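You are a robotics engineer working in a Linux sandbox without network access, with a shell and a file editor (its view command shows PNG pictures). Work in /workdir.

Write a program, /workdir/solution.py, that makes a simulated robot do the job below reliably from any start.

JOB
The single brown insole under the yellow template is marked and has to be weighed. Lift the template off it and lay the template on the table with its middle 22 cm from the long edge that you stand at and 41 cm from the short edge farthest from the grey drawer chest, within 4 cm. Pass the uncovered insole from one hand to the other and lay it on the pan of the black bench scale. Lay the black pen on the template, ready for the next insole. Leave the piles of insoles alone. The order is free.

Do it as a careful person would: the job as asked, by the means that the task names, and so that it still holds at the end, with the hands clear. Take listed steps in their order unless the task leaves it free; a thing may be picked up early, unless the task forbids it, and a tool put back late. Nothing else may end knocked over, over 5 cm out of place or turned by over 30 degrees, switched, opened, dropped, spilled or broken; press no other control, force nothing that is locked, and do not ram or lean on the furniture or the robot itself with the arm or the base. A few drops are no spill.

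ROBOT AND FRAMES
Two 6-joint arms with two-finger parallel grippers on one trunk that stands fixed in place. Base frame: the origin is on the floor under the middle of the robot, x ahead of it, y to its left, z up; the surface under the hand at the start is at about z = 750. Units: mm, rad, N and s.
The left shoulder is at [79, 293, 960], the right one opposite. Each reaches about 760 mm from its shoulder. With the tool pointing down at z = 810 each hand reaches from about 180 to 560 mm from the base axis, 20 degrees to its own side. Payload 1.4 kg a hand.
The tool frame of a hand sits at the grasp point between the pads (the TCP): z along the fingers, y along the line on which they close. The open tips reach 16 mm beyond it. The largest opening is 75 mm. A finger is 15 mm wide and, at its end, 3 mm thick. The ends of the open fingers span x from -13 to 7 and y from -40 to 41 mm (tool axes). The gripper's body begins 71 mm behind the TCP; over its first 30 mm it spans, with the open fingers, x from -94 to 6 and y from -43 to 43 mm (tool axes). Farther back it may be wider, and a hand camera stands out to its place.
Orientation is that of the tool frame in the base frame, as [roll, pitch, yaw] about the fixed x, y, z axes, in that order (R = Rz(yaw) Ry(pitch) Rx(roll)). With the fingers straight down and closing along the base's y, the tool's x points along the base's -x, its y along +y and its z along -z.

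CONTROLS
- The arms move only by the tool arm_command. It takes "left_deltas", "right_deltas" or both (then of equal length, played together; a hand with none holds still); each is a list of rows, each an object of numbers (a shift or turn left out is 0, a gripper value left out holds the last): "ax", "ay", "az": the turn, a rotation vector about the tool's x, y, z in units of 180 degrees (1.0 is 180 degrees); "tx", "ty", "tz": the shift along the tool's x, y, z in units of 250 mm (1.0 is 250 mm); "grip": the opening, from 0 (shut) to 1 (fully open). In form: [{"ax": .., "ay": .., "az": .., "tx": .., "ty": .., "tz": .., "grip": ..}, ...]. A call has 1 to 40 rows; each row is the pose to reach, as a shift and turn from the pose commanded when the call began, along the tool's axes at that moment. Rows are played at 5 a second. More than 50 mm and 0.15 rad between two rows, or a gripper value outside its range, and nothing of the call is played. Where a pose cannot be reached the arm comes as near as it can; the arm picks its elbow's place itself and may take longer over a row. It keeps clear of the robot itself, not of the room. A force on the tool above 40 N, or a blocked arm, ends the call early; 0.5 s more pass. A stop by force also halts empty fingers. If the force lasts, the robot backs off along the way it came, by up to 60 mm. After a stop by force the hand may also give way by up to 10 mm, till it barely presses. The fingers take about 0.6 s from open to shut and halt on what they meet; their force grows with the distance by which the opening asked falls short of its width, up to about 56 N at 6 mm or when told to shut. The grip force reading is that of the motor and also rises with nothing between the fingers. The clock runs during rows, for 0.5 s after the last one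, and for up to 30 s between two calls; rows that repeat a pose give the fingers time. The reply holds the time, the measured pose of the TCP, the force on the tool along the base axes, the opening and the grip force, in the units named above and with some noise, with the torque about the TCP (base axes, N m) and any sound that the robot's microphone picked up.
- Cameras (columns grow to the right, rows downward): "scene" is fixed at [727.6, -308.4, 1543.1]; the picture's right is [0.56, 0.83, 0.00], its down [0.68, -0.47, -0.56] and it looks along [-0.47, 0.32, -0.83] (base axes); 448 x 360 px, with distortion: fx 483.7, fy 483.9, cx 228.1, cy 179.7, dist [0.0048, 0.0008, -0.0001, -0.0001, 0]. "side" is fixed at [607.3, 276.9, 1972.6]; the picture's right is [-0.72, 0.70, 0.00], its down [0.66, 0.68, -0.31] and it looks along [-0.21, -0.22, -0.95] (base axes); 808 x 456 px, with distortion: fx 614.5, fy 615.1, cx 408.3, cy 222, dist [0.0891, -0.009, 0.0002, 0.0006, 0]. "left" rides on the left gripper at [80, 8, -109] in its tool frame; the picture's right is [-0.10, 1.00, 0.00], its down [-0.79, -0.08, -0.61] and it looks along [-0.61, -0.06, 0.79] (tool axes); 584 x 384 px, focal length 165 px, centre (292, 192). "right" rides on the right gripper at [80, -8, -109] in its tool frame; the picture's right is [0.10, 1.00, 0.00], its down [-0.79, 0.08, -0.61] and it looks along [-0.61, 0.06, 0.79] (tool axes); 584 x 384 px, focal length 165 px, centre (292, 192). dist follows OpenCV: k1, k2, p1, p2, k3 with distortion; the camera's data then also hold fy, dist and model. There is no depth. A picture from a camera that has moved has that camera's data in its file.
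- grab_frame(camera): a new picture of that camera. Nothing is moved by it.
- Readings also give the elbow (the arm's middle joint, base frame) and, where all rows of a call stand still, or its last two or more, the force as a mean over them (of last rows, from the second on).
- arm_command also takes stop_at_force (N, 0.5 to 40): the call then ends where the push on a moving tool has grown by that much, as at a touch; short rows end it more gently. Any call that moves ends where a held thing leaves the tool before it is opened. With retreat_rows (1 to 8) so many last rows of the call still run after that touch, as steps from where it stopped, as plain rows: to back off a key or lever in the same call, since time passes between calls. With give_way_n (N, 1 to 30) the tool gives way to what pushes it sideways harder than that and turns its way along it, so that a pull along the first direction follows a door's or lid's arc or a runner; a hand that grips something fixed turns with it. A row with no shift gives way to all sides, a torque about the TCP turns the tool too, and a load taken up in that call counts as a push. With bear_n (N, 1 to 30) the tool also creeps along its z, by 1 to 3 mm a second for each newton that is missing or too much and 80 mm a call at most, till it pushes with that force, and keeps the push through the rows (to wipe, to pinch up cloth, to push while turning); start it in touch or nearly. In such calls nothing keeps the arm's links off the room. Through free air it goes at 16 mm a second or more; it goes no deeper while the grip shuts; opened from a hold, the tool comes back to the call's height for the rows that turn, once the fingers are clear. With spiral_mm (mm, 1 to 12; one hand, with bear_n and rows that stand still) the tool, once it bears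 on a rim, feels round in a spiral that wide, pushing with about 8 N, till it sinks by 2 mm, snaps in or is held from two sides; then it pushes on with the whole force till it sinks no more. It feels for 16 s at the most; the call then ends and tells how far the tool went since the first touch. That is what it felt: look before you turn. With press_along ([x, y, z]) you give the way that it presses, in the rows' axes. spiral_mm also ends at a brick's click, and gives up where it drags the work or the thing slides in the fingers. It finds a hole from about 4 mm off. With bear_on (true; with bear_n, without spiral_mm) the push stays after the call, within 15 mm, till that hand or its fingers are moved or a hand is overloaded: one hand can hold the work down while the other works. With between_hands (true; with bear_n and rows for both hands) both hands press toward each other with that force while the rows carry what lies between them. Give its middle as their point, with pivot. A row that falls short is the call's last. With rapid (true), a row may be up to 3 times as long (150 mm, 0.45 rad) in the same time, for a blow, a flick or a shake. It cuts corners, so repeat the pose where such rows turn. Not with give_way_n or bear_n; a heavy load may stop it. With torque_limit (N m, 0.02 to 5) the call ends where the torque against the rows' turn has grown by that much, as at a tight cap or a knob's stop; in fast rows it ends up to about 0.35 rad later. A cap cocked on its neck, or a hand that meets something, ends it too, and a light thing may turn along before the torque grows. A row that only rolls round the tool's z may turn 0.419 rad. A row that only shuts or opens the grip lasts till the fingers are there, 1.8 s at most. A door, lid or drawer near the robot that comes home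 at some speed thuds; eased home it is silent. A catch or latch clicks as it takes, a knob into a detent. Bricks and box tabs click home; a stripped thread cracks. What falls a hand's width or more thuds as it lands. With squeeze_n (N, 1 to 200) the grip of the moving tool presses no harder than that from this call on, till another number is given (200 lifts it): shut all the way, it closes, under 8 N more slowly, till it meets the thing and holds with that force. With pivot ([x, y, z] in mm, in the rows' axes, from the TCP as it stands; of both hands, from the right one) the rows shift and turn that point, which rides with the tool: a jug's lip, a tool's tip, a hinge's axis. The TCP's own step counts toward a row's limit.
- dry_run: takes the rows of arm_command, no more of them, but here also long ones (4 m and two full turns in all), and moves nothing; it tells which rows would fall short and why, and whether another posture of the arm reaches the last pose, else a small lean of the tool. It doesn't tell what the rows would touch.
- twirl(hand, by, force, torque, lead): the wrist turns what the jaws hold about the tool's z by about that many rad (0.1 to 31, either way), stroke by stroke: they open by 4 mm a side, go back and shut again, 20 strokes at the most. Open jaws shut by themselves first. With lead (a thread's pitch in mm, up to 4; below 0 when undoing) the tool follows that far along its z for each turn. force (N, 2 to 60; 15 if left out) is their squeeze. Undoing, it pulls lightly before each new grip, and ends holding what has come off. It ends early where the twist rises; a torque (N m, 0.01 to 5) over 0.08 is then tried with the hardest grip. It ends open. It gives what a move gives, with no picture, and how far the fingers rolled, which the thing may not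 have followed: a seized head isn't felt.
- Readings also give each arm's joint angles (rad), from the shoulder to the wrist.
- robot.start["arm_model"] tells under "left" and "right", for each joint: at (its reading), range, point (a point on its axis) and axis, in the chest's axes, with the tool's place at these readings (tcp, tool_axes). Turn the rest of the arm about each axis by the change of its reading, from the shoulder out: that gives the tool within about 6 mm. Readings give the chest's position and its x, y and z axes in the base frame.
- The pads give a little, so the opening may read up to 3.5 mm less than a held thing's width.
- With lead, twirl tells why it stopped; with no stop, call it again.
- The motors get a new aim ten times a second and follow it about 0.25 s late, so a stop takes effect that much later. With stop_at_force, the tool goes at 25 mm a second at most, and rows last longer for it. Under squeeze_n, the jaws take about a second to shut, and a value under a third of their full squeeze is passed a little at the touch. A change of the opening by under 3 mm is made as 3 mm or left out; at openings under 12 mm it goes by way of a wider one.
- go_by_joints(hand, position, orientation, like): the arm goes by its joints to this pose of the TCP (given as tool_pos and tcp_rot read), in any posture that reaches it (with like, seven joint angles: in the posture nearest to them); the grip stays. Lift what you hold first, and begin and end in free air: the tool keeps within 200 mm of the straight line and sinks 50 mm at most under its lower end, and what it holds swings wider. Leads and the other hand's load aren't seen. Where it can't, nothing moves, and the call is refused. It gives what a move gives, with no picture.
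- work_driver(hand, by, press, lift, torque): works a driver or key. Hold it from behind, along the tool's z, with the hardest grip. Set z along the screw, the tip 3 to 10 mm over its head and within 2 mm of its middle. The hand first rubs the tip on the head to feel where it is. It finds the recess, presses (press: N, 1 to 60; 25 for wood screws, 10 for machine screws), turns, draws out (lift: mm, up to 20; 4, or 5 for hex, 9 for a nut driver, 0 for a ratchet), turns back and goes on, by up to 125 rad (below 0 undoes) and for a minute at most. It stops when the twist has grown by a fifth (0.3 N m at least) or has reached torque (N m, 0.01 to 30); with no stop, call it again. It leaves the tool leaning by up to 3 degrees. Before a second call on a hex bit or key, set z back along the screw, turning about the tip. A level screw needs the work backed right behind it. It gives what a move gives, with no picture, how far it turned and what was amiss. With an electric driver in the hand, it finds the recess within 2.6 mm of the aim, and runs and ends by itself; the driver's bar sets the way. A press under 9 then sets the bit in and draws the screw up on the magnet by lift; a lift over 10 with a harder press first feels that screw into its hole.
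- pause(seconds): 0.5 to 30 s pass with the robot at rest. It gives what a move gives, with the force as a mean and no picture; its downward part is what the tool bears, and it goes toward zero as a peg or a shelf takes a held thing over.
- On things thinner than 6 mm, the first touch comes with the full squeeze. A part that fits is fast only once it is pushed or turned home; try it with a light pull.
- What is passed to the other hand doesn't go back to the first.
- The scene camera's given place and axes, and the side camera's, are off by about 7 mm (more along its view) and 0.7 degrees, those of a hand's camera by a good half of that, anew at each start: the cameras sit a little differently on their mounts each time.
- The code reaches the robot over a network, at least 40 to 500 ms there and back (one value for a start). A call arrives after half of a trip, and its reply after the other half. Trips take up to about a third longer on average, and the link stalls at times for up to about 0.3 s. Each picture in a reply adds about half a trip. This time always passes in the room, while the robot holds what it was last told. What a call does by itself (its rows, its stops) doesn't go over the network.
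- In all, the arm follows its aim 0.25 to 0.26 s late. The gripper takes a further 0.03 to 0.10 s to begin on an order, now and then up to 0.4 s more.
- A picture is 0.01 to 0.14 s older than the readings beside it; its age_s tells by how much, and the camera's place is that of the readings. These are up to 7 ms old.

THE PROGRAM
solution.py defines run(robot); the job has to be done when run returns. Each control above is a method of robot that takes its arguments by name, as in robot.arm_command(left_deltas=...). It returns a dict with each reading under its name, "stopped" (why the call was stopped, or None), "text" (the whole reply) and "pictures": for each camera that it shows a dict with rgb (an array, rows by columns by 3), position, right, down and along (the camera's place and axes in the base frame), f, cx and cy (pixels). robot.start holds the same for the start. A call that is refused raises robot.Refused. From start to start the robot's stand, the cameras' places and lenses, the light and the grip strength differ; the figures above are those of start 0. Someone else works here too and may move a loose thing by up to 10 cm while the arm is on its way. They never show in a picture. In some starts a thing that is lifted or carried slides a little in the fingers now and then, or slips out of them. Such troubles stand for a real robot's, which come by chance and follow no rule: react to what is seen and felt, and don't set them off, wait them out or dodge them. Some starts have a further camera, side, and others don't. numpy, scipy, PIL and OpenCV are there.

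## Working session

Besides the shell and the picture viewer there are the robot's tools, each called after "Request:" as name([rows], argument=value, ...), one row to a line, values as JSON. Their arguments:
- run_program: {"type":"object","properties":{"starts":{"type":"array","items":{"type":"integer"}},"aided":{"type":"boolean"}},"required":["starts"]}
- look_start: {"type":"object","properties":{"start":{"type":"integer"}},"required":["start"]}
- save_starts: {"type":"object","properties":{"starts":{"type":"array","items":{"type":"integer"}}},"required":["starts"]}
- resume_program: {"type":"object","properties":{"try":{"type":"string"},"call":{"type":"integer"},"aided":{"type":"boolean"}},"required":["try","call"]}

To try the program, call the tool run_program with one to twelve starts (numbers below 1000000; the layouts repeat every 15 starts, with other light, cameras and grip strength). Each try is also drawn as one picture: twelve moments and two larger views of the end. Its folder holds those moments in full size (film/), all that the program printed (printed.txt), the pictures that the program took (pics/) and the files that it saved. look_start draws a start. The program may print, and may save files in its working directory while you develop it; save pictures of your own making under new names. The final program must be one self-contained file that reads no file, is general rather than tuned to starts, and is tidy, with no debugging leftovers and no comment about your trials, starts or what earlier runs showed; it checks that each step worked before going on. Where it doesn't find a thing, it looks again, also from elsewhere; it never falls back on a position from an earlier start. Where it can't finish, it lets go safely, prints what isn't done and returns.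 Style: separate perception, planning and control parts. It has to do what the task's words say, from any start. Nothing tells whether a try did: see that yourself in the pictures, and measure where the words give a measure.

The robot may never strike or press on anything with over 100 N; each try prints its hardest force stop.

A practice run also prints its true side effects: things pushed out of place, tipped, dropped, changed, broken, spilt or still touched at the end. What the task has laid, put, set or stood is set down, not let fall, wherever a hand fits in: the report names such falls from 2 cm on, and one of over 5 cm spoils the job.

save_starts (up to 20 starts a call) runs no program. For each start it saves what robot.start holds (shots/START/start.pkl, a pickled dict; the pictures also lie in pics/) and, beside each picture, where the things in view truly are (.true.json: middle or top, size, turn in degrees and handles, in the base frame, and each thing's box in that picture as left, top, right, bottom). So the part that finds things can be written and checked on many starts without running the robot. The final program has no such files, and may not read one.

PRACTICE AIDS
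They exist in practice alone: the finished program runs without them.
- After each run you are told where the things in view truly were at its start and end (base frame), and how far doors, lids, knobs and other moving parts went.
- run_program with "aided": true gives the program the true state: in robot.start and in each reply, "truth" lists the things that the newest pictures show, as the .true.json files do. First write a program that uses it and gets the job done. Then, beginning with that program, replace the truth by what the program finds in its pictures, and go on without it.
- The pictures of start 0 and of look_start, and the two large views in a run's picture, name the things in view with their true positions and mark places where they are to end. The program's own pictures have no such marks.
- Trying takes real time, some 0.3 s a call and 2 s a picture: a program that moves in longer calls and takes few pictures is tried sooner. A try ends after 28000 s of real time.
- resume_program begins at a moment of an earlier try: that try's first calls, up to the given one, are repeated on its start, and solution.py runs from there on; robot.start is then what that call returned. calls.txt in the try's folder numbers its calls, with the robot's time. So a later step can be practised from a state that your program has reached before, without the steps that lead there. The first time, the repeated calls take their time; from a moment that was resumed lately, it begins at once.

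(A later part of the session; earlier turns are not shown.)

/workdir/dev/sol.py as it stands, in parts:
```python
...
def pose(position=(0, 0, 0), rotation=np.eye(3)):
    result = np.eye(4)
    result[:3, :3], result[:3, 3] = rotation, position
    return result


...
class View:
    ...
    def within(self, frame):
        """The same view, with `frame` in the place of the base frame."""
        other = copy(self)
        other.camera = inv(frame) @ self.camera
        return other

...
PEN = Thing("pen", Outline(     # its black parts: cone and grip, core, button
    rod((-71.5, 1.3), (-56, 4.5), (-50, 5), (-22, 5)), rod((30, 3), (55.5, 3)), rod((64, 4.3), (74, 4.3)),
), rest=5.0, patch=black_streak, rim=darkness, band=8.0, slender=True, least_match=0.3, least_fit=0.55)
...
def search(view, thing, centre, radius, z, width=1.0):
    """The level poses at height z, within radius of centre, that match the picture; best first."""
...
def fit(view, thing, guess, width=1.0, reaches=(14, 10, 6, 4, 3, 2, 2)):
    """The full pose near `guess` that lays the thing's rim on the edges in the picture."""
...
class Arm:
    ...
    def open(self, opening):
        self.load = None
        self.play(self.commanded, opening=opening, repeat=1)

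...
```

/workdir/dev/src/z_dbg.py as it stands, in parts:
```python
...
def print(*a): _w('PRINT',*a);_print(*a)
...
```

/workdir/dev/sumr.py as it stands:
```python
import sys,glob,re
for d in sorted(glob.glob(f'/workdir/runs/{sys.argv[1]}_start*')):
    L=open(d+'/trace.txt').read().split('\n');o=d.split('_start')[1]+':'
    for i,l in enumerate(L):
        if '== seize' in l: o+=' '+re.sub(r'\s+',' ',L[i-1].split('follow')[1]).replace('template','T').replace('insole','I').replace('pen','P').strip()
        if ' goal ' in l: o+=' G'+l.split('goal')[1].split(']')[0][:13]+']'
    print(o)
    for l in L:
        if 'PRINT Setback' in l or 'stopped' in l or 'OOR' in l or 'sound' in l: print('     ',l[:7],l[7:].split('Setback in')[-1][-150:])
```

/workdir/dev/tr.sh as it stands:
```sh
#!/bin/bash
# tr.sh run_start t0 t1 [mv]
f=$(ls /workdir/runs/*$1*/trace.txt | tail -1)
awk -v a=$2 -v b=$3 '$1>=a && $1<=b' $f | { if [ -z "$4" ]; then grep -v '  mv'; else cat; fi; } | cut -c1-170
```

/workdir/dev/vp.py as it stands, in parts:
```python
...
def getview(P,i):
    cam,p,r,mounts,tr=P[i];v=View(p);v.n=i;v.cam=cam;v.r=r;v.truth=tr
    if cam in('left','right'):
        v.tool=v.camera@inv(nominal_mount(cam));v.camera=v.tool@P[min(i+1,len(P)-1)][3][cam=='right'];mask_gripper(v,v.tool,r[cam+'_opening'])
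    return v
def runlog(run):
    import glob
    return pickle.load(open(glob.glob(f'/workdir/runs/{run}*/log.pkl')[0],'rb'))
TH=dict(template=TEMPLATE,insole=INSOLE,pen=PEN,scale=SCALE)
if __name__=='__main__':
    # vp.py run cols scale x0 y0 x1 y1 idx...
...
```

Request:
run_program(starts=[1088,1094,1044,120,121,122])

```text
start 1088: the program ran to its end; ended at 526 s after 393 calls; force stops 0; side effects: none; picture: runs/033_start1088/film.png
truly, at the start (base frame, mm): left marking template middle [607.0, 63.0, 759.0], turned -45.0 degrees; table marking spot top [587.0, -120.0, 750.0], turned -135.0 degrees; right insole middle [616.0, 64.0, 756.0], turned -45.0 degrees; bench scale pan top [487.0, -260.0, 768.0], turned -135.0 degrees; pen middle [412.0, -47.0, 755.0], turned -108.0 degrees; bench scale tare button middle [374.0, -225.0, 769.0], slid to -0.0 (shut 0.0, open 2.0); bench scale middle [474.0, -247.0, 759.0], turned -135.0 degrees; marked left insole middle [379.0, -514.0, 805.0], turned 136.0 degrees; marked left insole middle [379.0, -524.0, 818.0], turned 132.0 degrees; marked left insole middle [381.0, -531.0, 824.0], turned 131.0 degrees; marked left insole middle [385.0, -528.0, 812.0], turned 132.0 degrees; marked left insole middle [389.0, -517.0, 793.0], turned 136.0 degrees; marked left insole middle [395.0, -502.0, 768.0], turned 137.0 degrees; marked left insole middle [391.0, -522.0, 799.0], turned 135.0 degrees; marked left insole middle [398.0, -521.0, 787.0], turned 138.0 degrees; marked left insole middle [400.0, -517.0, 775.0], turned 136.0 degrees
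truly, at the end (base frame, mm): left marking template middle [583.0, -97.0, 755.0], turned -46.0 degrees; table marking spot top [587.0, -120.0, 750.0], turned -135.0 degrees; right insole middle [491.0, -268.0, 773.0], turned -132.0 degrees; bench scale pan top [486.0, -260.0, 768.0], turned -135.0 degrees; pen middle [605.0, -112.0, 764.0], turned 149.0 degrees; marked left insole middle [379.0, -524.0, 818.0], turned 132.0 degrees; marked left insole middle [381.0, -531.0, 824.0], turned 131.0 degrees; marked left insole middle [379.0, -514.0, 805.0], turned 136.0 degrees; marked left insole middle [385.0, -528.0, 812.0], turned 132.0 degrees; marked left insole middle [391.0, -522.0, 799.0], turned 135.0 degrees; marked left insole middle [389.0, -517.0, 793.0], turned 136.0 degrees; marked left insole middle [398.0, -521.0, 787.0], turned 138.0 degrees; marked left insole middle [395.0, -502.0, 768.0], turned 137.0 degrees; marked left insole middle [406.0, -520.0, 781.0], turned 138.0 degrees; marked left insole middle [400.0, -517.0, 775.0], turned 136.0 degrees; bench scale tare button middle [374.0, -226.0, 769.0], slid to -0.0 (shut 0.0, open 2.0)
truly, parts that move: bench scale tare button slides from 0 (shut) to 2 (open) mm: -0 at the start, -0 to -0 on the way, -0 at the end
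Setback in laying the pen on the template: the pen does not lie on the template.
Setback in laying the pen on the template: the right hand does not get to its place.
Setback in laying the pen on the template: the right hand does not get to its place.
Setback in laying the pen on the template: the right hand does not get to its place.
Setback in laying the pen on the template: the right hand does not get to its place.
Setback in laying the pen on the template: the right hand does not get to its place.
Setback in laying the pen on the template: the right hand does not get to its place.
Setback in laying the pen on the template: the pen does not lie on the template.
Done: laying the template at its place on the table
Done: passing the insole from hand to hand onto the scale
NOT done: laying the pen on the template

start 1094: the program ran to its end; ended at 205 s after 204 calls; force stops 0; side effects: none; picture: runs/033_start1094/film.png
truly, at the start (base frame, mm): left marking template middle [572.0, 169.0, 759.0], turned -45.0 degrees; table marking spot top [552.0, -14.0, 750.0], turned -135.0 degrees; right insole middle [580.0, 170.0, 756.0], turned -45.0 degrees; bench scale pan top [451.0, -154.0, 768.0], turned -135.0 degrees; pen middle [376.0, 59.0, 755.0], turned -108.0 degrees; bench scale tare button middle [339.0, -120.0, 769.0], slid to -0.0 (shut 0.0, open 2.0); bench scale middle [438.0, -141.0, 759.0], turned -135.0 degrees; marked left insole middle [344.0, -408.0, 805.0], turned 136.0 degrees; marked left insole middle [344.0, -418.0, 818.0], turned 132.0 degrees; marked left insole middle [346.0, -425.0, 824.0], turned 131.0 degrees; marked left insole middle [349.0, -422.0, 812.0], turned 132.0 degrees; marked left insole middle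 [354.0, -411.0, 793.0], turned 136.0 degrees; marked left insole middle [356.0, -416.0, 799.0], turned 135.0 degrees; marked left insole middle [359.0, -396.0, 768.0], turned 137.0 degrees; marked left insole middle [362.0, -415.0, 787.0], turned 138.0 degrees; marked left insole middle [365.0, -411.0, 775.0], turned 136.0 degrees
truly, at the end (base frame, mm): left marking template middle [547.0, 26.0, 755.0], turned -47.0 degrees; table marking spot top [552.0, -14.0, 750.0], turned -135.0 degrees; right insole middle [464.0, -157.0, 773.0], turned -138.0 degrees; bench scale pan top [451.0, -154.0, 768.0], turned -135.0 degrees; pen middle [559.0, 18.0, 764.0], turned -46.0 degrees; marked left insole middle [346.0, -425.0, 824.0], turned 131.0 degrees; marked left insole middle [344.0, -418.0, 818.0], turned 132.0 degrees; marked left insole middle [349.0, -422.0, 812.0], turned 132.0 degrees; marked left insole middle [344.0, -408.0, 805.0], turned 136.0 degrees; marked left insole middle [356.0, -416.0, 799.0], turned 135.0 degrees; marked left insole middle [354.0, -411.0, 793.0], turned 136.0 degrees; marked left insole middle [362.0, -415.0, 787.0], turned 138.0 degrees; marked left insole middle [370.0, -414.0, 781.0], turned 138.0 degrees; marked left insole middle [365.0, -411.0, 775.0], turned 136.0 degrees; marked left insole middle [359.0, -396.0, 768.0], turned 137.0 degrees; marked left insole middle [371.0, -406.0, 761.0], turned 142.0 degrees
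truly, parts that move: bench scale tare button slides from 0 (shut) to 2 (open) mm: -0 at the start, -0 to -0 on the way, -0 at the end
Done: laying the template at its place on the table
Done: passing the insole from hand to hand onto the scale
Done: laying the pen on the template

start 1044: the program ran to its end; ended at 302 s after 277 calls; force stops 0; side effects: none; picture: runs/033_start1044/film.png
truly, at the start (base frame, mm): left marking template middle [537.0, 134.0, 759.0], turned -45.0 degrees; table marking spot top [516.0, -49.0, 750.0], turned -135.0 degrees; right insole middle [545.0, 135.0, 756.0], turned -45.0 degrees; bench scale pan top [416.0, -189.0, 768.0], turned -135.0 degrees; pen middle [341.0, 24.0, 755.0], turned -108.0 degrees; bench scale tare button middle [303.0, -155.0, 769.0], slid to -0.0 (shut 0.0, open 2.0); bench scale middle [403.0, -177.0, 759.0], turned -135.0 degrees; marked left insole middle [308.0, -443.0, 805.0], turned 136.0 degrees; marked left insole middle [309.0, -454.0, 818.0], turned 132.0 degrees; marked left insole middle [311.0, -460.0, 824.0], turned 131.0 degrees; marked left insole middle [314.0, -457.0, 812.0], turned 132.0 degrees; marked left insole middle [319.0, -447.0, 793.0], turned 136.0 degrees; marked left insole middle [321.0, -452.0, 799.0], turned 135.0 degrees; marked left insole middle [324.0, -432.0, 768.0], turned 137.0 degrees; marked left insole middle [327.0, -450.0, 787.0], turned 138.0 degrees; paper slip middle [576.0, -237.0, 751.0], its own corners [[568.0, -193.0, 750.0], [533.0, -228.0, 750.0], [585.0, -281.0, 750.0], [620.0, -245.0, 750.0]], 100% lying open
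truly, at the end (base frame, mm): left marking template middle [509.0, -12.0, 755.0], turned -45.0 degrees; table marking spot top [516.0, -49.0, 750.0], turned -135.0 degrees; right insole middle [409.0, -194.0, 773.0], turned -137.0 degrees; bench scale pan top [416.0, -189.0, 768.0], turned -135.0 degrees; pen middle [523.0, -24.0, 764.0], turned -45.0 degrees; marked left insole middle [311.0, -460.0, 824.0], turned 131.0 degrees; marked left insole middle [309.0, -454.0, 818.0], turned 132.0 degrees; marked left insole middle [314.0, -457.0, 812.0], turned 132.0 degrees; marked left insole middle [308.0, -443.0, 805.0], turned 136.0 degrees; marked left insole middle [321.0, -452.0, 799.0], turned 135.0 degrees; marked left insole middle [319.0, -447.0, 793.0], turned 136.0 degrees; marked left insole middle [327.0, -450.0, 787.0], turned 138.0 degrees; marked left insole middle [335.0, -449.0, 781.0], turned 138.0 degrees; marked left insole middle [330.0, -446.0, 775.0], turned 136.0 degrees; marked left insole middle [324.0, -432.0, 768.0], turned 137.0 degrees; marked left insole middle [336.0, -441.0, 761.0], turned 142.0 degrees
truly, parts that move: bench scale tare button slides from 0 (shut) to 2 (open) mm: -0 at the start, -0 to -0 on the way, -0 at the end
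Setback in passing the insole from hand to hand onto the scale: the insole has moved.
Done: laying the template at its place on the table
Done: passing the insole from hand to hand onto the scale
Done: laying the pen on the template

start 120: the program ran to its end; ended at 220 s after 203 calls; force stops 0; side effects: none; picture: runs/033_start120/film.png
truly, at the start (base frame, mm): left marking template middle [501.0, 98.0, 759.0], turned -45.0 degrees; table marking spot top [481.0, -85.0, 750.0], turned -135.0 degrees; right insole middle [510.0, 99.0, 756.0], turned -45.0 degrees; bench scale pan top [380.0, -225.0, 768.0], turned -135.0 degrees; pen middle [305.0, -11.0, 755.0], turned -108.0 degrees; bench scale middle [368.0, -212.0, 759.0], turned -135.0 degrees; bench scale tare button middle [268.0, -190.0, 769.0], slid to -0.0 (shut 0.0, open 2.0); paper slip middle [541.0, -272.0, 751.0], its own corners [[532.0, -228.0, 750.0], [497.0, -264.0, 750.0], [549.0, -316.0, 750.0], [585.0, -281.0, 750.0]], 100% lying open; wedge insole middle [643.0, -206.0, 835.0], turned -148.0 degrees; wedge insole middle [645.0, -217.0, 842.0], turned -148.0 degrees; wedge insole middle [636.0, -194.0, 812.0], turned -147.0 degrees; wedge insole middle [642.0, -209.0, 828.0], turned -145.0 degrees; wedge insole middle [642.0, -198.0, 820.0], turned -146.0 degrees; wedge insole middle [632.0, -182.0, 790.0], turned -145.0 degrees; wedge insole middle [653.0, -229.0, 849.0], turned -150.0 degrees; wedge insole middle [640.0, -194.0, 805.0], turned -143.0 degrees
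truly, at the end (base frame, mm): left marking template middle [468.0, -45.0, 755.0], turned -45.0 degrees; table marking spot top [481.0, -85.0, 750.0], turned -135.0 degrees; right insole middle [378.0, -226.0, 773.0], turned -135.0 degrees; bench scale pan top [380.0, -225.0, 768.0], turned -135.0 degrees; pen middle [482.0, -55.0, 764.0], turned -45.0 degrees; marked left insole middle [275.0, -495.0, 824.0], turned 131.0 degrees; marked left insole middle [273.0, -489.0, 818.0], turned 132.0 degrees; marked left insole middle [279.0, -492.0, 812.0], turned 132.0 degrees; marked left insole middle [273.0, -479.0, 805.0], turned 136.0 degrees; marked left insole middle [285.0, -487.0, 799.0], turned 135.0 degrees; marked left insole middle [283.0, -482.0, 793.0], turned 136.0 degrees; marked left insole middle [292.0, -486.0, 787.0], turned 138.0 degrees; marked left insole middle [300.0, -485.0, 781.0], turned 138.0 degrees; marked left insole middle [294.0, -482.0, 775.0], turned 136.0 degrees; marked left insole middle [288.0, -467.0, 768.0], turned 137.0 degrees; marked left insole middle [300.0, -476.0, 761.0], turned 142.0 degrees
truly, parts that move: bench scale tare button slides from 0 (shut) to 2 (open) mm: -0 at the start, -0 to -0 on the way, -0 at the end
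Done: laying the template at its place on the table
Done: passing the insole from hand to hand onto the scale
Done: laying the pen on the template

start 121: the program ran to its end; ended at 221 s after 198 calls; force stops 0; side effects: none; picture: runs/033_start121/film.png
truly, at the start (base frame, mm): left marking template middle [607.0, 205.0, 759.0], turned -45.0 degrees; table marking spot top [587.0, 21.0, 750.0], turned -135.0 degrees; right insole middle [616.0, 206.0, 756.0], turned -45.0 degrees; bench scale pan top [487.0, -119.0, 768.0], turned -135.0 degrees; pen middle [412.0, 95.0, 755.0], turned -108.0 degrees; bench scale tare button middle [374.0, -84.0, 769.0], slid to -0.0 (shut 0.0, open 2.0); bench scale middle [474.0, -106.0, 759.0], turned -135.0 degrees; marked left insole middle [379.0, -373.0, 805.0], turned 136.0 degrees; marked left insole middle [379.0, -383.0, 818.0], turned 132.0 degrees; marked left insole middle [395.0, -361.0, 768.0], turned 137.0 degrees; marked left insole middle [381.0, -389.0, 824.0], turned 131.0 degrees; marked left insole middle [389.0, -376.0, 793.0], turned 136.0 degrees; marked left insole middle [385.0, -386.0, 812.0], turned 132.0 degrees; marked left insole middle [391.0, -381.0, 799.0], turned 135.0 degrees; marked left insole middle [398.0, -380.0, 787.0], turned 138.0 degrees; marked left insole middle [400.0, -376.0, 775.0], turned 136.0 degrees
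truly, at the end (base frame, mm): left marking template middle [581.0, 56.0, 755.0], turned -47.0 degrees; table marking spot top [587.0, 21.0, 750.0], turned -135.0 degrees; right insole middle [484.0, -127.0, 773.0], turned -134.0 degrees; bench scale pan top [486.0, -119.0, 768.0], turned -135.0 degrees; pen middle [590.0, 50.0, 764.0], turned -31.0 degrees; marked left insole middle [381.0, -389.0, 824.0], turned 131.0 degrees; marked left insole middle [379.0, -383.0, 818.0], turned 132.0 degrees; marked left insole middle [385.0, -386.0, 812.0], turned 132.0 degrees; marked left insole middle [379.0, -373.0, 805.0], turned 136.0 degrees; marked left insole middle [391.0, -381.0, 799.0], turned 135.0 degrees; marked left insole middle [389.0, -376.0, 793.0], turned 136.0 degrees; marked left insole middle [398.0, -380.0, 787.0], turned 138.0 degrees; marked left insole middle [406.0, -379.0, 781.0], turned 138.0 degrees; marked left insole middle [400.0, -376.0, 775.0], turned 136.0 degrees; marked left insole middle [395.0, -361.0, 768.0], turned 137.0 degrees; marked left insole middle [406.0, -370.0, 761.0], turned 142.0 degrees
truly, parts that move: bench scale tare button slides from 0 (shut) to 2 (open) mm: -0 at the start, -0 to -0 on the way, -0 at the end
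Done: laying the template at its place on the table
Done: passing the insole from hand to hand onto the scale
Done: laying the pen on the template

start 122: the program ran to its end; ended at 241 s after 216 calls; force stops 0; side effects: none; picture: runs/033_start122/film.png
truly, at the start (base frame, mm): left marking template middle [608.0, 63.0, 759.0], turned -45.0 degrees; table marking spot top [587.0, -120.0, 750.0], turned -135.0 degrees; right insole middle [616.0, 64.0, 756.0], turned -45.0 degrees; bench scale pan top [486.0, -260.0, 768.0], turned -135.0 degrees; pen middle [412.0, -47.0, 755.0], turned -108.0 degrees; bench scale tare button middle [374.0, -226.0, 769.0], slid to -0.0 (shut 0.0, open 2.0); bench scale middle [474.0, -247.0, 759.0], turned -135.0 degrees; paper slip middle [647.0, -308.0, 751.0], its own corners [[638.0, -264.0, 750.0], [603.0, -299.0, 750.0], [655.0, -351.0, 750.0], [691.0, -316.0, 750.0]], 100% lying open; marked left insole middle [379.0, -514.0, 805.0], turned 136.0 degrees; marked left insole middle [394.0, -502.0, 768.0], turned 137.0 degrees; marked left insole middle [379.0, -524.0, 818.0], turned 132.0 degrees; marked left insole middle [389.0, -517.0, 793.0], turned 136.0 degrees; marked left insole middle [381.0, -531.0, 824.0], turned 131.0 degrees; marked left insole middle [385.0, -528.0, 812.0], turned 132.0 degrees; marked left insole middle [391.0, -522.0, 799.0], turned 135.0 degrees; marked left insole middle [398.0, -521.0, 787.0], turned 138.0 degrees
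truly, at the end (base frame, mm): left marking template middle [581.0, -83.0, 755.0], turned -46.0 degrees; table marking spot top [587.0, -120.0, 750.0], turned -135.0 degrees; right insole middle [474.0, -258.0, 773.0], turned -134.0 degrees; bench scale pan top [486.0, -260.0, 768.0], turned -135.0 degrees; pen middle [586.0, -88.0, 764.0], turned 146.0 degrees; marked left insole middle [381.0, -531.0, 824.0], turned 131.0 degrees; marked left insole middle [379.0, -524.0, 818.0], turned 132.0 degrees; marked left insole middle [379.0, -514.0, 805.0], turned 136.0 degrees; marked left insole middle [385.0, -528.0, 812.0], turned 132.0 degrees; marked left insole middle [391.0, -522.0, 799.0], turned 135.0 degrees; marked left insole middle [389.0, -517.0, 793.0], turned 136.0 degrees; marked left insole middle [398.0, -521.0, 787.0], turned 138.0 degrees; marked left insole middle [394.0, -502.0, 768.0], turned 137.0 degrees; marked left insole middle [406.0, -520.0, 781.0], turned 138.0 degrees; marked left insole middle [400.0, -517.0, 775.0], turned 136.0 degrees; marked left insole middle [406.0, -512.0, 761.0], turned 142.0 degrees
truly, parts that move: bench scale tare button slides from 0 (shut) to 2 (open) mm: -0 at the start, -0 to -0 on the way, -0 at the end
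Done: laying the template at its place on the table
Done: passing the insole from hand to hand onto the scale
Done: laying the pen on the template
```

View /workdir/runs/033_start1088/film.png

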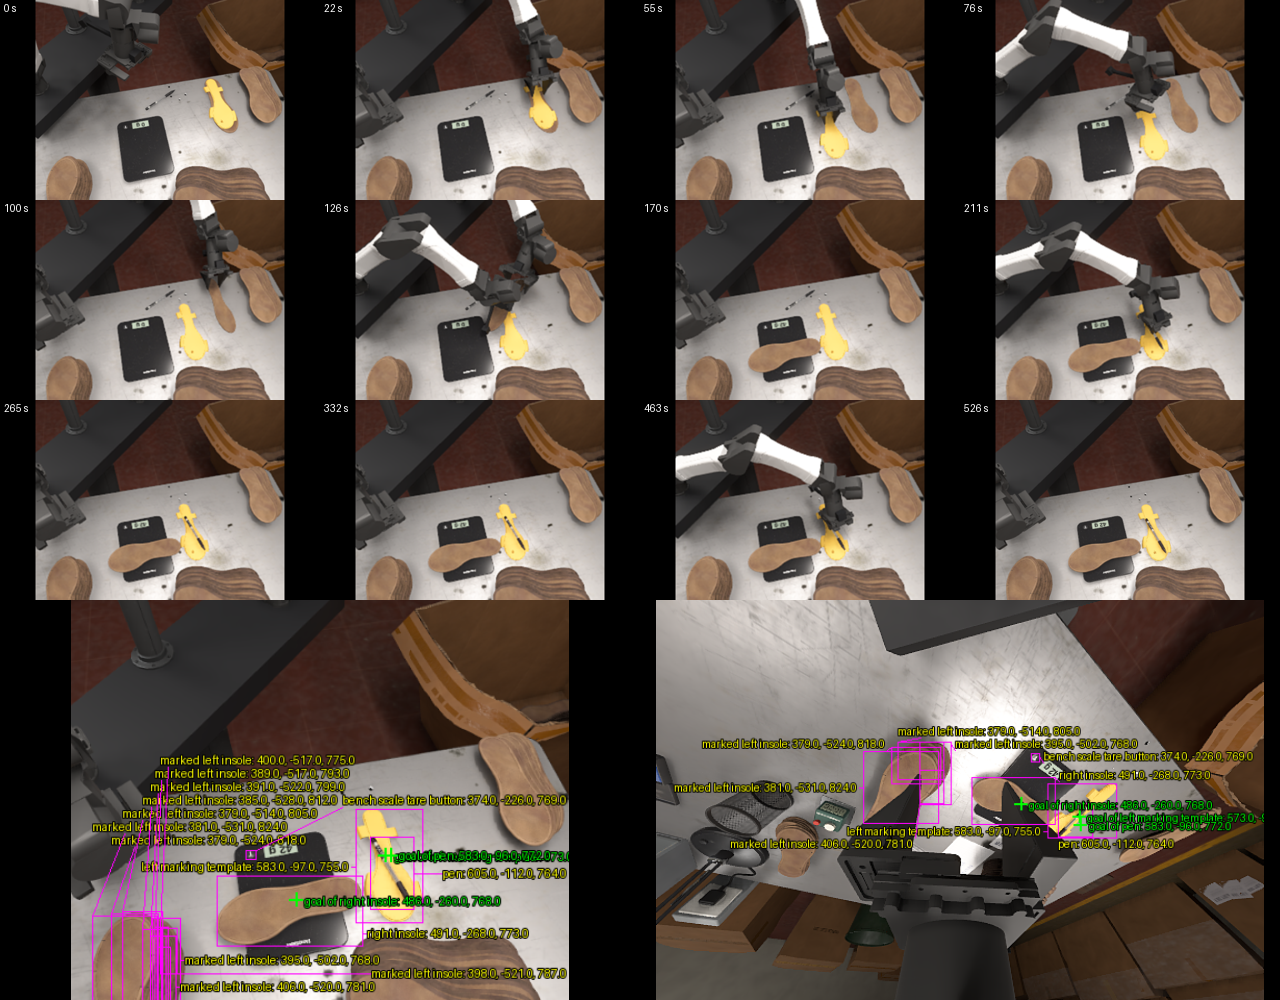

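```bash
cd /workdir/dev; python3 sumr.py 033 | cut -c1-260; grep -n "== pick\|== check_pen\|PRINT" ../runs/033_start1088/trace.txt | head -20
```

```text
1044: G [506.1 -19.6] T [-21.1 3.7 3.1] I [-76.4 -0.9 -1.6] I [-81.3 -2.8 -1.3] I [-10.7 -6.1 -5.7] P [ 4.5 3.8 -4.2]
       107.8   passing the insole from hand to hand onto the scale: the insole has moved.
1088: G [574.9 -88.7] T [-22.1 2.1 3.5] I [-80.5 -2.4 -1.7] I [-10. -4.9 -6.9] P [-0.4 3. -7.3] P [ 7. -4.2 -15.8]
       233.9   laying the pen on the template: the pen does not lie on the template.
       261.0   laying the pen on the template: the right hand does not get to its place.
       293.9   laying the pen on the template: the right hand does not get to its place.
       328.0   laying the pen on the template: the right hand does not get to its place.
       360.7   laying the pen on the template: the right hand does not get to its place.
       393.7   laying the pen on the template: the right hand does not get to its place.
       426.5   laying the pen on the template: the right hand does not get to its place.
       521.8   laying the pen on the template: the pen does not lie on the template.
1094: G [545.4  22.6] T [-21.7 0.3 2.3] I [-79.6 -1.3 -2.5] I [-11.9 -4.8 -4.2] P [ 1.9 -1. -6.6]
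120: G [462.7 -49. ] T [-20.3 3.9 1. ] I [-80.6 -0.9 -4.3] I [-9.8 -6.3 -7.3] P [ 4.5 3.2 -10.8]
121: G [581.   56.4] T [-24. 2.5 3.1] I [-79.4 0.5 -2.5] I [-10.8 -4.3 -7.6] P [ 1.7 3.3 -6. ]
122: G [578.2 -84.1] T [-13.9 5.3 2. ] I [-79.3 -0.8 -2.7] I [-11.8 -5. -4.4] P [-6.3 1.4 -4.5]
36:  15.2 == pick
117:  75.5 == pick_insole
219: 155.1 == pick
297: 225.9 == check_pen
306: 233.9 PRINT Setback in laying the pen on the template: the pen does not lie on the template.
308: 233.9 == pick
327: 261.0 PRINT Setback in laying the pen on the template: the right hand does not get to its place.
329: 261.0 == pick
349: 293.9 PRINT Setback in laying the pen on the template: the right hand does not get to its place.
351: 293.9 == pick
376: 328.0 PRINT Setback in laying the pen on the template: the right hand does not get to its place.
378: 328.0 == pick
398: 360.7 PRINT Setback in laying the pen on the template: the right hand does not get to its place.
400: 360.7 == pick
420: 393.7 PRINT Setback in laying the pen on the template: the right hand does not get to its place.
422: 393.7 == pick
442: 426.5 PRINT Setback in laying the pen on the template: the right hand does not get to its place.
444: 426.5 == pick
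526: 498.3 == check_pen
548: 514.7 == check_pen
```

```bash
cd /workdir/dev; ./tr.sh 033_start1088 155 262 1 | cut -c1-200
```

```text
 155.1     mv r [ 454.5 -301.1  873.7] err [ 0.1  1.7 -1.3] F [ 5.7 -0.4  0.5] o 74.9 0.1   
 155.1   mount 0.76 [ 2.7 -2.7 -8.6]
 155.1   search 32 insole 0.80 [ 498.  -268.4] -129; 0.45 [ 530.  -228.4] -135;
 155.1   fit 32 insole 0.91 w1.00 [ 496.  -271.3  781.4] [   2.3   -3.4 -129.9]
 155.1   search 32 scale 0.43 [ 478.5 -254.9] -39; 0.27 [ 382.5 -168.9] -45;
 155.1   fit 32 scale 0.70 w1.00 [ 478.5 -250.6  767.7] [  1.1  -3.3 -42.6]
 155.1 == pick
 158.5     mv r [ 270.3 -377.7  978.6] err [ 0.4  2.3 -1.5] F [-1.5  0.5 -2.4] o 74.9 0.0   
 158.5   search 33 pen 0.70 [410. -62.] -108; 0.43 [438.  22.] 72; 0.37 [ 388. -156.] -99;
 158.5   search 34 pen 0.64 [406. -58.] -108; 0.46 [ 362. -206.] -135; 0.45 [ 426. -142.] 45;
 160.5     mv l [270.6 378.6 978.4] err [ 0.6 -1.4 -1.6] F [ 0.4 -1.1 -1. ] o 74.9 0.0   
 165.0     mv l [426.6  -5.5 876.1] err [-0.5  4.2  1.1] F [-10.1   7.   -1.5] o 74.9 0.1   
 165.0   mount 0.88 [-2.3  2.2 -0.7]
 165.0   search 35 pen 0.60 [400. -42.] -108; 0.41 [432.  44.] 69;
 165.0   fit 35 pen 0.89 w1.00 [401.2 -39.7 754.4] [   0.1   -1.  -109.4]
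 165.0 plan right 0 180.0 38 [579.  -99.4 746.9] [  0.    0.  147.9]
 170.2     mv l [269.3 377.4 976.8] err [-0.7 -2.5 -3.2] F [ 0.  -0.1 -0.2] o 74.9 0.0   
 171.1     mv l [269.3 377.4 976.9] err [-0.7 -2.5 -3.1] F [-0.6 -1.  -1.6] o 74.9 0.2   
 174.4     mv r [381.5 -93.1 875.9] err [-1.4 -1.5  0.9] F [-1.1 -0.5  1.4] o 74.9 0.2   
 174.4   mount 0.76 [ 2.7 -2.6 -8.9]
 174.4   search 36 pen 0.61 [421.2 -29.7] -105; 0.42 [447.2  58.3] 72; 0.39 [ 457.2 -127.7] 33;
 174.4   fit 36 pen 0.87 w1.00 [415.  -42.4 774.1] [   0.1   -0.6 -106.1]
 174.4 == lift
 176.2     mv r [417.5 -41.1 827.4] err [2.3 1.4 6.2] F [0.1 0.4 1.9] o 57.8 0.0   
 177.1     mv r [414.8 -41.7 820. ] err [2.1 2.1 5.1] F [-1.7 -0.3  1.8] o 45.6 0.1   
 177.1   fit 37 pen 0.92 w1.00 [417.7 -42.1 765.9] [  -0.1   -0.4 -106.5]
 177.1  follow pen [-0.4 -3.3 54.4]
 178.3     mv r [419.4 -39.6 791.8] err [1.7 2.4 4.9] F [0.1 0.7 2.9] o 33.8 0.0   
 179.2     mv r [418.3 -41.5 788. ] err [2.2 2.9 6. ] F [1.5 0.7 2.2] o 33.8 0.0   
 179.2   fit 38 pen 0.91 w1.00 [415.2 -43.4 765.4] [   0.    -0.3 -106.4]
 179.2  follow pen [-3.6  2.  22.4]
 180.4     mv r [414.6 -44.7 777.8] err [1.6 1.7 5.4] F [-0.1  0.8  2.7] o 33.8 0.1   
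 181.4     mv r [414.7 -44.5 777.7] err [1.2 0.7 4.6] F [-1.7 -0.1  0.5] o 33.8 0.1   
 182.3     mv r [415.5 -43.1 777.9] err [1.5 1.  4.1] F [-1.1 -0.3  2.1] o 33.8 0.2   
 182.3   fit 39 pen 0.91 w1.00 [414.9 -43.4 764.9] [   0.1   -0.1 -106.5]
 182.3  follow pen [-1.4  0.6 13.4]
 183.5     mv r [416.2 -42.6 775.8] err [2.1 1.4 4.5] F [1.1 0.8 0.1] o 33.8 0.1   
 184.4     mv r [415.3 -42.5 773.9] err [1.2 1.6 5.1] F [-2.8 -1.   3.1] o 33.8 0.1   
 185.3     mv r [416.  -42.9 771.3] err [1.9 1.2 5. ] F [-0.3  0.5  2.1] o 33.8 0.1   
 186.2     mv r [415.7 -42.7 768.9] err [1.7 1.4 5.1] F [ 0.2 -0.3  0.9] o 33.8 0.0   
 187.1     mv r [416.2 -42.6 766.4] err [2.1 1.5 5.1] F [-2.6 -1.3  2.6] o 33.8 0.0   
 188.0     mv r [415.5 -42.4 763.5] err [1.5 1.6 4.7] F [ 0.8 -0.7  1.5] o 33.8 0.0   
 188.9     mv r [415.9 -41.6 761.3] err [1.8 2.4 5. ] F [-0.8 -0.9  1.4] o 33.8 0.0   
 189.8     mv r [415.8 -41.7 758.7] err [1.7 2.3 4.9] F [ 0.8 -1.2  1.9] o 33.8 0.0   
 190.7     mv r [415.8 -41.8 756.7] err [1.7 2.2 5.4] F [ 1.2 -0.3  1.9] o 33.8 0.0   
 191.6     mv r [416.  -41.9 755.1] err [2.  2.1 6.3] F [-1.8 -0.9  2.7] o 33.4 0.1   
 192.5     mv r [416.  -42.  754.9] err [2.  2.  8.6] F [-1.1 -0.4  5.4] o 33.4 0.1   
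 193.4     mv r [416.1 -42.1 754.8] err [ 2.1  1.9 11. ] F [-1.7 -1.2  5.6] o 33.4 0.2   
 193.4 touch True [416.1 -42.1 754.8]
 193.4   fit 40 pen 0.87 w1.00 [413.3 -40.9 762.4] [   0.     0.8 -106.5]
 193.4  follow pen [-0.4  3.  -7.3]
 193.4 == seize
 197.1     mv r [421.9 -40.  754.8] err [ 7.3  3.8 10.9] F [-1.4 -1.5  4.4] o 8.7 28.2   
 198.8     mv r [417.4 -42.8 786.1] err [-4.2 -2.6 -6.7] F [ 4.1  1.1 -3.5] o 8.7 27.7   
 199.7     mv r [422.  -40.2 792.1] err [-4.1 -2.8 -7.4] F [-1.5 -1.  -2.7] o 8.7 27.9   
 199.7   fit 41 pen 0.68 w1.00 [422.4 -47.2 804. ] [   1.6    1.7 -107.7]
 199.7  load pen [ -7.2  -2.9 -11.8] [-0.1 -0.3  1.2] 8.7 27.9
 199.7 == carry
 203.9     mv r [590.5 -94.7 779.4] err [-0.6  2.8  3.9] F [-11.   -6.    1.2] o 8.7 28.1   
 204.8     mv r [586.7 -99.7 768.5] err [-0.4  4.   4.2] F [-10.4  -6.3   2. ] o 8.7 28.2   
 204.8   fit 42 pen 0.76 w1.00 [579.5 -97.  779.7] [  0.1  -0.5 148.8]
 204.8  load pen [ -7.8  -1.7 -11.4] [-0.1  0.1  0.1] 8.7 28.2
 204.8   search 42 template 0.46 [575.4 -94.8] -45;
 204.8   fit 42 template 0.91 w1.00 [574.  -93.2 760.9] [  0.1  -4.1 -44.4]
 204.8 == set_down
 206.2     mv r [ 588.8 -103.2  767.4] err [-0.8  2.9 -0.8] F [6.  3.8 1.1] o 8.7 27.8   
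 207.1     mv r [ 588.8 -103.8  767.6] err [-1.3  1.1 -5.7] F [ 5.5  3.3 -1.4] o 8.7 27.9   
 208.0     mv r [ 587.  -103.3  768.9] err [-3.6 -0.3 -9.2] F [ 4.9  3.9 -1.2] o 8.7 28.5   
 208.9     mv r [ 589.  -102.4  772.3] err [-4.  -0.8 -9.4] F [ 5.6  2.9 -2.2] o 8.7 27.9   
 209.8     mv r [ 588.9 -102.3  771.9] err [-4.1 -0.7 -7.3] F [ 1.8  1.  -0.5] o 8.7 28.1   
 210.7     mv r [ 589.8 -102.1  771.2] err [-3.3 -0.5 -5.5] F [-2.1  1.1 -0.3] o 8.7 27.7   
 211.6     mv r [ 590.  -101.4  771.3] err [-3.1  0.1 -2.9] F [-2.2 -0.8 -0.8] o 8.7 28.0   
 212.5     mv r [ 590.9 -100.7  771.5] err [-2.3  0.8 -0.2] F [-0.3  0.2  1.4] o 8.7 27.8   
 213.4     mv r [ 591.3 -100.7  771.5] err [-1.9  0.8  2.3] F [0.4 0.  0.7] o 8.7 28.0   
 214.3     mv r [593.7 -99.9 772.3] err [0.4 1.5 5.5] F [3.7 2.9 0.8] o 8.7 27.6   
 215.2     mv r [593.4 -99.6 771.1] err [0.1 1.8 6.8] F [1.8 2.1 0.5] o 8.7 27.5   
 216.4     mv r [593.5 -99.9 768.6] err [0.2 1.5 6.8] F [-0.3  0.2  0.7] o 8.7 27.4   
 217.3     mv r [593.7 -99.5 766.3] err [0.4 1.9 7. ] F [-0.6  0.7  2. ] o 8.7 27.6   
 218.2     mv r [594.4 -99.6 766. ] err [1.1 1.8 9.2] F [-4.8 -1.9  2.4] o 8.7 27.9   
 219.1     mv r [595.7 -98.3 766.2] err [ 2.2  3.1 11.9] F [2.  1.3 2.2] o 8.7 28.2   
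 219.1 touch True [595.7 -98.3 766.2]
 220.0     mv r [595.9 -98.8 766.2] err [2.4 2.6 7.9] F [-4.2 -2.3  1.9] o 8.7 27.7   
 221.7     mv r [595.8 -97.9 766.7] err [2.3 3.4 8.4] F [-0.2 -0.1  0.9] o 37.6 0.1   
 223.2     mv r [593.7 -99.5 824.2] err [ -1.8  -1.5 -12.4] F [ 0.3 -0.9 -2.4] o 37.6 0.1   
 225.9 == check_pen
 226.8     mv r [593.9 -99.4 852.2] err [ 0.2  0.1 -7.7] F [-1.9 -1.4 -1.2] o 37.6 0.0   
 230.2     mv r [ 269.9 -376.9  976.4] err [ 0.1  3.2 -3.7] F [-3.   0.3 -4. ] o 74.5 0.0   
 233.9     mv l [538.1 -52.2 879.1] err [3.4 2.4 4.1] F [-10.1   6.9  -1.2] o 74.9 0.0   
 233.9   mount 0.68 [-1.7  2.2 -1.6]
 233.9   search 43 template 0.61 [560.  -83.2] -48; 0.43 [ 626.  -155.2] 135;
 233.9   fit 43 template 0.94 w1.00 [570.3 -96.1 738.2] [ -2.9  -0.1 -46.9]
 233.9   search 43 pen 0.59 [16. 10.] -165;
 233.9   fit 43 pen 0.51 w1.00 [ 599.8 -109.9  737.9] [  2.9  -1.9 148.2]
 233.9 PRINT Setback in laying the pen on the template: the pen does not lie on the template.
 233.9 == recover
 233.9 == pick
 235.9     mv l [542.8 -68.6 880.8] err [2.9 0.5 5.8] F [-11.3   9.7  -2.2] o 74.9 0.0   
 235.9   mount 0.57 [-1.8  2.1 -1.6]
 235.9   search 44 pen 0.52 [579.7 -90.1] -33; 0.42 [ 647.7 -134.1] -33; 0.39 [507.7 -44.1] 147;
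 235.9   fit 44 pen 0.72 w1.00 [589.2 -96.  739.7] [  0.    0.1 -32.2]
 235.9 plan right 0 0.0 38 [ 577.9 -102.7  745.2] [  0.    0.  -31.9]
 240.4     mv l [270.4 375.2 981.6] err [ 0.3 -4.8  1.6] F [-5.4 -1.4 -3.6] o 74.9 0.1   
 243.8     mv r [543.5 -64.5 877.2] err [0.9 2.  2.2] F [-8.1 -7.1 -2.3] o 74.5 0.0   
 243.8   mount 0.57 [ 2.7 -2.7 -8.8]
 243.8   search 45 pen 0.62 [ 623.2 -108. ] 150; 0.52 [ 697.2 -148. ] -27; 0.40 [527.2 -52. ] 147;
 243.8   fit 45 pen 0.69 w1.00 [590.9 -91.3 783.3] [ -0.1  -1.4 151.2]
 243.8 == lift
 247.5     mv r [ 268.2 -381.2  976.1] err [-1.7 -1.2 -3.9] F [-0.7  1.3 -3.5] o 74.5 0.0   
 251.9     mv r [ 445.8 -226.3  928.4] err [-145.3 -133.9   45.3] F [1.3 0.1 0.7] o 74.5 0.0   
 253.7     mv r [ 454.8 -222.7  925.7] err [-136.8 -130.3   42.7] F [ 1.3 -0.7  0.4] o 74.5 0.1   
 255.5     mv r [ 462.1 -218.6  924. ] err [-128.2 -126.8   39.6] F [ 4.9 -0.1  1. ] o 74.5 0.1   
 257.4     mv r [ 469.2 -214.1  925.3] err [-121.9 -122.3   39.9] F [-6.  -0.9 -2.2] o 74.5 0.0   
 259.1     mv r [ 478.7 -210.7  926.6] err [-113.6 -118.7   42.3] F [-1.4  0.2 -0.5] o 74.5 0.0   
 261.0     mv r [ 487.2 -206.6  925.8] err [-105.2 -115.1   43. ] F [-7.   0.4 -2.1] o 74.5 0.1   
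 261.0 PRINT Setback in laying the pen on the template: the right hand does not get to its place.
 261.0 == recover
 261.0 == pick
```

```bash
cd /workdir/dev; python3 vp.py 033_start1088 2 2.2 150 60 440 300 42 43 44 45; ./tr.sh 033_start1088 426 526 | cut -c1-200 | tail -50
```

```text
 434.4 plan right 15 180.0 30 [ 577.9 -102.7  745.2] [  0.    0.  148.1]
 442.2   mount 0.50 [ 2.1 -2.5 -6.9]
 442.2   search 58 pen 0.62 [ 621.4 -107. ] 153; 0.51 [ 705.4 -155. ] -33; 0.42 [527.4 -51. ] 147;
 442.2   fit 58 pen 0.73 w1.00 [593.4 -91.2 780.8] [ -0.1  -0.8 151.2]
 442.2 == lift
 444.3   fit 59 pen 0.79 w1.00 [588.9 -92.2 784.5] [  0.   -2.2 151.6]
 444.3  follow pen [14.2 -5.9 45. ]
 446.6   fit 60 pen 0.85 w1.00 [589.3 -94.4 782.7] [  0.   -2.  151.6]
 446.6  follow pen [15.4 -3.7 23.1]
 449.8   fit 61 pen 0.76 w1.00 [584.5 -91.6 784.5] [  0.1  -2.4 151.8]
 449.8  follow pen [10.3 -0.5 11. ]
 469.2 touch True [579.5 -85.3 763.1]
 469.2   fit 62 pen 0.81 w1.00 [583.5 -91.6 779. ] [ -0.2  -1.  151.5]
 469.2  follow pen [  7.   -4.2 -15.8]
 469.2 == seize
 475.6   fit 63 pen 0.64 w1.00 [584.7 -88.5 823.9] [ -0.4   0.5 151.6]
 475.6  load pen [  4.9  -2.5 -18.4] [-1.4  0.9 -0.2] 8.7 31.4
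 475.6 == carry
 480.8   fit 64 pen 0.73 w1.00 [ 580.1 -100.2  780. ] [ -0.1  -0.7 148.2]
 480.8  load pen [  4.5  -2.4 -17.1] [-1.5  1.7 -0.4] 8.7 31.0
 480.8   search 64 template 0.48 [580.3 -92.1] -45;
 480.8   fit 64 template 0.86 w1.00 [580.5 -90.5 759.6] [ -0.   -3.8 -44.1]
 480.8 == set_down
 491.2 touch True [587.5 -92.  762.9]
 498.3 == check_pen
 506.3   mount 0.65 [-1.8  2.2 -1.2]
 506.3   search 65 template 0.61 [566.5 -80.5] -48; 0.43 [ 630.5 -154.5] 132;
 506.3   fit 65 template 0.86 w1.00 [577.7 -93.4 738.2] [ -2.9   0.1 -47.6]
 506.3   search 65 pen 0.55 [22.  4.] -165;
 506.3   fit 65 pen 0.56 w1.00 [ 608.3 -117.6  737. ] [  2.8  -2.  147.5]
 506.3 == check_template
 507.8   mount 0.81 [-1.8  2.3 -2. ]
 507.8   search 66 template 0.60 [569.7 -79.4] -48; 0.43 [ 633.7 -153.4] 132;
 507.8   fit 66 template 0.87 w1.00 [579.4 -91.5 738.8] [ -2.7  -0.  -47.3]
 507.8 == check_insole
 514.7   mount 0.72 [ 3.  -2.6 -9.4]
 514.7   search 67 insole 0.82 [ 496.  -269.3] -129;
 514.7   fit 67 insole 0.93 w1.00 [ 495.8 -271.6  780.2] [   1.    -3.4 -129.7]
 514.7   search 67 scale 0.40 [ 476.5 -256.6] -39; 0.27 [ 380.5 -168.6] -45;
 514.7   fit 67 scale 0.71 w1.00 [ 477.5 -250.2  766.4] [  0.9  -3.4 -42.3]
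 514.7 == check_pen
 521.8   mount 0.79 [-1.9  2.3 -1.5]
 521.8   search 68 template 0.62 [567.4 -81.5] -48; 0.43 [ 633.4 -153.5] 135;
 521.8   fit 68 template 0.87 w1.00 [577.3 -93.6 739. ] [ -3.   -0.  -47.6]
 521.8   search 68 pen 0.57 [28.  6.] -165; 0.30 [-42. -12.] -165;
 521.8   fit 68 pen 0.50 w1.00 [ 606.3 -116.7  739.5] [  3.   -2.  147.7]
 521.8   fit 68 pen 0.53 w1.00 [528.5 -60.4 752.7] [  2.9  -0.4 145.6]
 521.8 PRINT Setback in laying the pen on the template: the pen does not lie on the template.
 521.8 == recover
 521.8 == recover
```

View /workdir/dev/out/t.png

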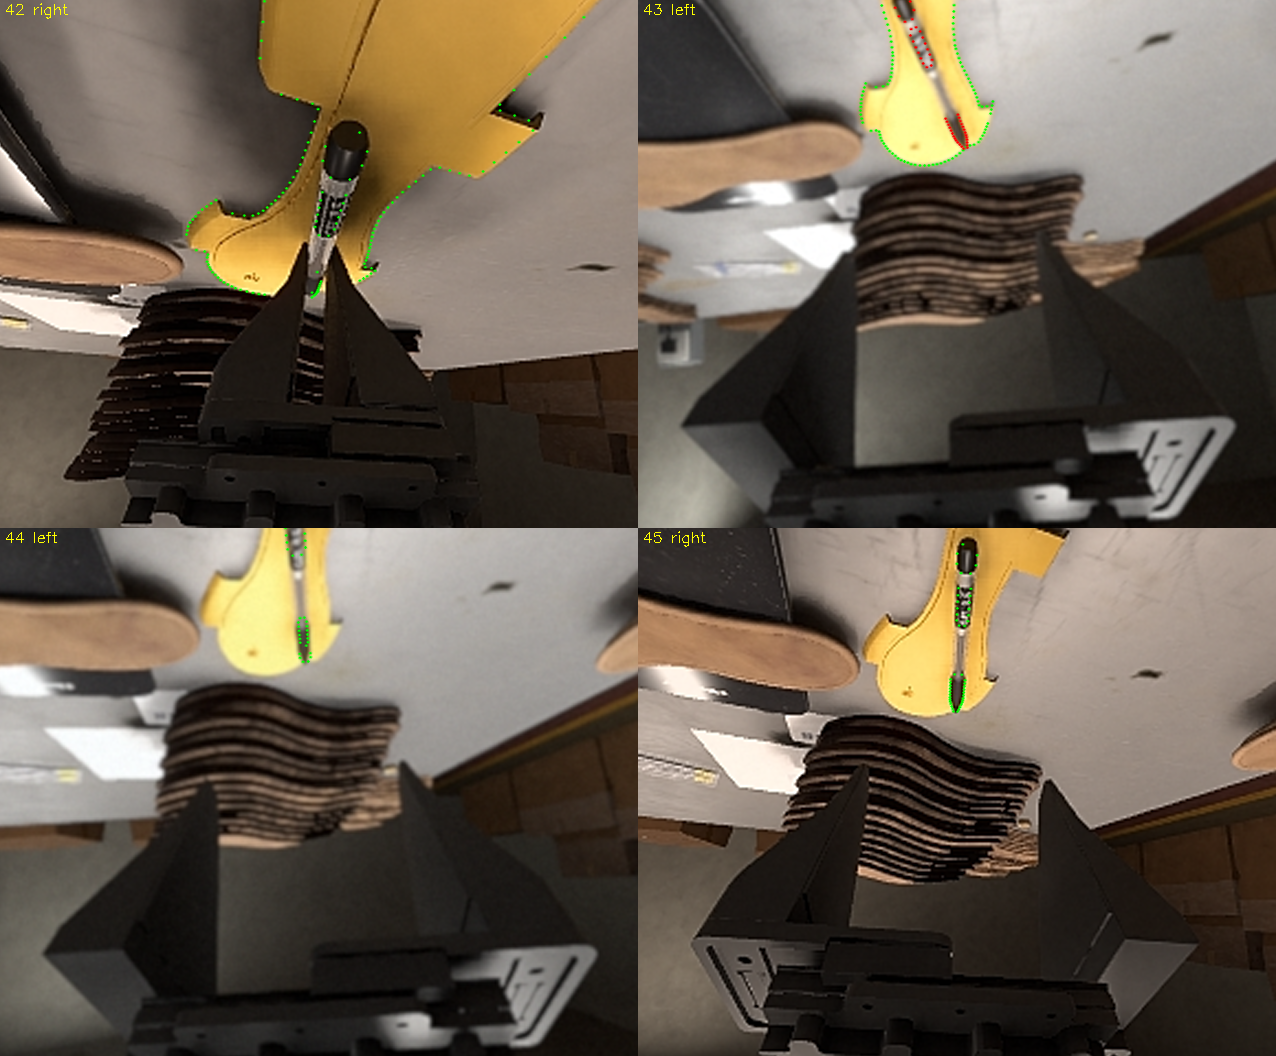

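```bash
cd /workdir/dev; cat > t28.py <<'E'
import sys;sys.path.insert(0,'/workdir/dev')
from vp import *
import glob,os,re
from multiprocessing import Pool
np.set_printoptions(precision=2,suppress=True,linewidth=200)
def one(d):
    out=[]
    L,P=runlog(os.path.basename(d));tr=open(d+'/trace.txt').read().split('\n')
    mode=None;laid=False
    for l in tr:
        if '== ' in l: mode=l.split('== ')[1]
        if mode=='check_pen': laid=True
        m=re.search(r' fit (\d+) template',l)
        if m and mode in('check_pen','check_template'):
            i=int(m[1]);f=[x for x in L if x[1]==i and x[2]=='template'][-1]
            if f[6]<0.6: continue
            v=getview(P,i);v.camera=f[3];T=f[5]
            r=search(v.within(T),replace(PEN,least_match=0.05),(10,0),70,2+PEN.rest)
            r=[p for p in r if abs(p.pose[1,3])<17]
            p=r[0] if r else None
            g=fit(v,PEN,T@p.pose) if p else None
            out.append((laid,d[-13:],i,p and round(float(p.quality),2),p and round(g.quality,2),p and p.pose[:2,3],p and (inv(T)@g.pose)[:3,3]))
    return out
if __name__=='__main__':
    D=[d for r in('014','015','023','029','033') for d in sorted(glob.glob(f'/workdir/runs/{r}_*'))]
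    R=sum(Pool(6).map(one,D),[])
    A=sorted([r for r in R if r[0]],key=lambda r:r[3] or 0);B=sorted([r for r in R if not r[0]],key=lambda r:-(r[3] or 0))
    print(len(A),len(B))
    for r in A[:8]+sorted(A,key=lambda r:r[4] or 0)[:8]+B[:8]+sorted(B,key=lambda r:-(r[4] or 0))[:4]: print(*r)
E
nproc; time python3 t28.py
```

```text
2
83 31
True /023_start118 48 0.47 0.72 [20.  2.] [23.47  0.06  1.28]
True /023_start118 54 0.49 0.5 [18.  0.] [11.7  -3.13 13.02]
True /023_start117 51 0.5 0.6 [26.  6.] [18.75  6.86 14.32]
True 029_start1004 45 0.51 0.6 [28.  8.] [20.66  7.8  11.37]
True /023_start117 50 0.53 0.53 [26.  6.] [30.63  6.21  4.66]
True /023_start117 53 0.55 0.92 [20.  6.] [19.49  6.2   5.35]
True 033_start1088 65 0.55 0.56 [22.  4.] [38.49  6.36 -0.82]
True 033_start1088 66 0.56 0.53 [28.  6.] [36.99  6.11  0.54]
True /023_start118 54 0.49 0.5 [18.  0.] [11.7  -3.13 13.02]
True 033_start1088 68 0.57 0.5 [28.  6.] [36.61  5.73  0.76]
True 033_start1088 43 0.59 0.51 [16. 10.] [30.2  12.06  0.25]
True /023_start117 50 0.53 0.53 [26.  6.] [30.63  6.21  4.66]
True 033_start1088 66 0.56 0.53 [28.  6.] [36.99  6.11  0.54]
True 033_start1088 65 0.55 0.56 [22.  4.] [38.49  6.36 -0.82]
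True 029_start1088 96 0.57 0.58 [26.  8.] [30.29  6.71 -0.22]
True 029_start1088 97 0.58 0.59 [26.  8.] [31.04  6.64 -0.55]
False /015_start109 13 0.23 0.25 [76. -8.] [ 98.61  -6.37 -13.98]
False /015_start109 13 0.23 0.25 [76. -8.] [ 98.61  -6.37 -13.98]
False 033_start1088 13 0.14 0.14 [-36.   6.] [-47.34   6.77  16.6 ]
False /023_start112 12 0.13 0.13 [44.  8.] [32.38 15.15 17.93]
False /023_start119 13 0.12 0.13 [48. -2.] [21.33 12.16 36.14]
False /033_start122 14 0.12 0.08 [-52. -16.] [-49.6  -39.61  10.98]
False /023_start115 13 0.11 0.1 [44.  8.] [39.5  15.76  9.89]
False /023_start118 12 0.11 0.15 [20.  4.] [20.27 -4.13  5.09]
False /015_start109 13 0.23 0.25 [76. -8.] [ 98.61  -6.37 -13.98]
False /015_start109 13 0.23 0.25 [76. -8.] [ 98.61  -6.37 -13.98]
False /015_start109 96 0.1 0.16 [14. 14.] [15.37 27.41  8.62]
False /015_start109 96 0.1 0.16 [14. 14.] [15.37 27.41  8.62]
real	0m10.339s
user	0m18.011s
sys	0m1.042s
```

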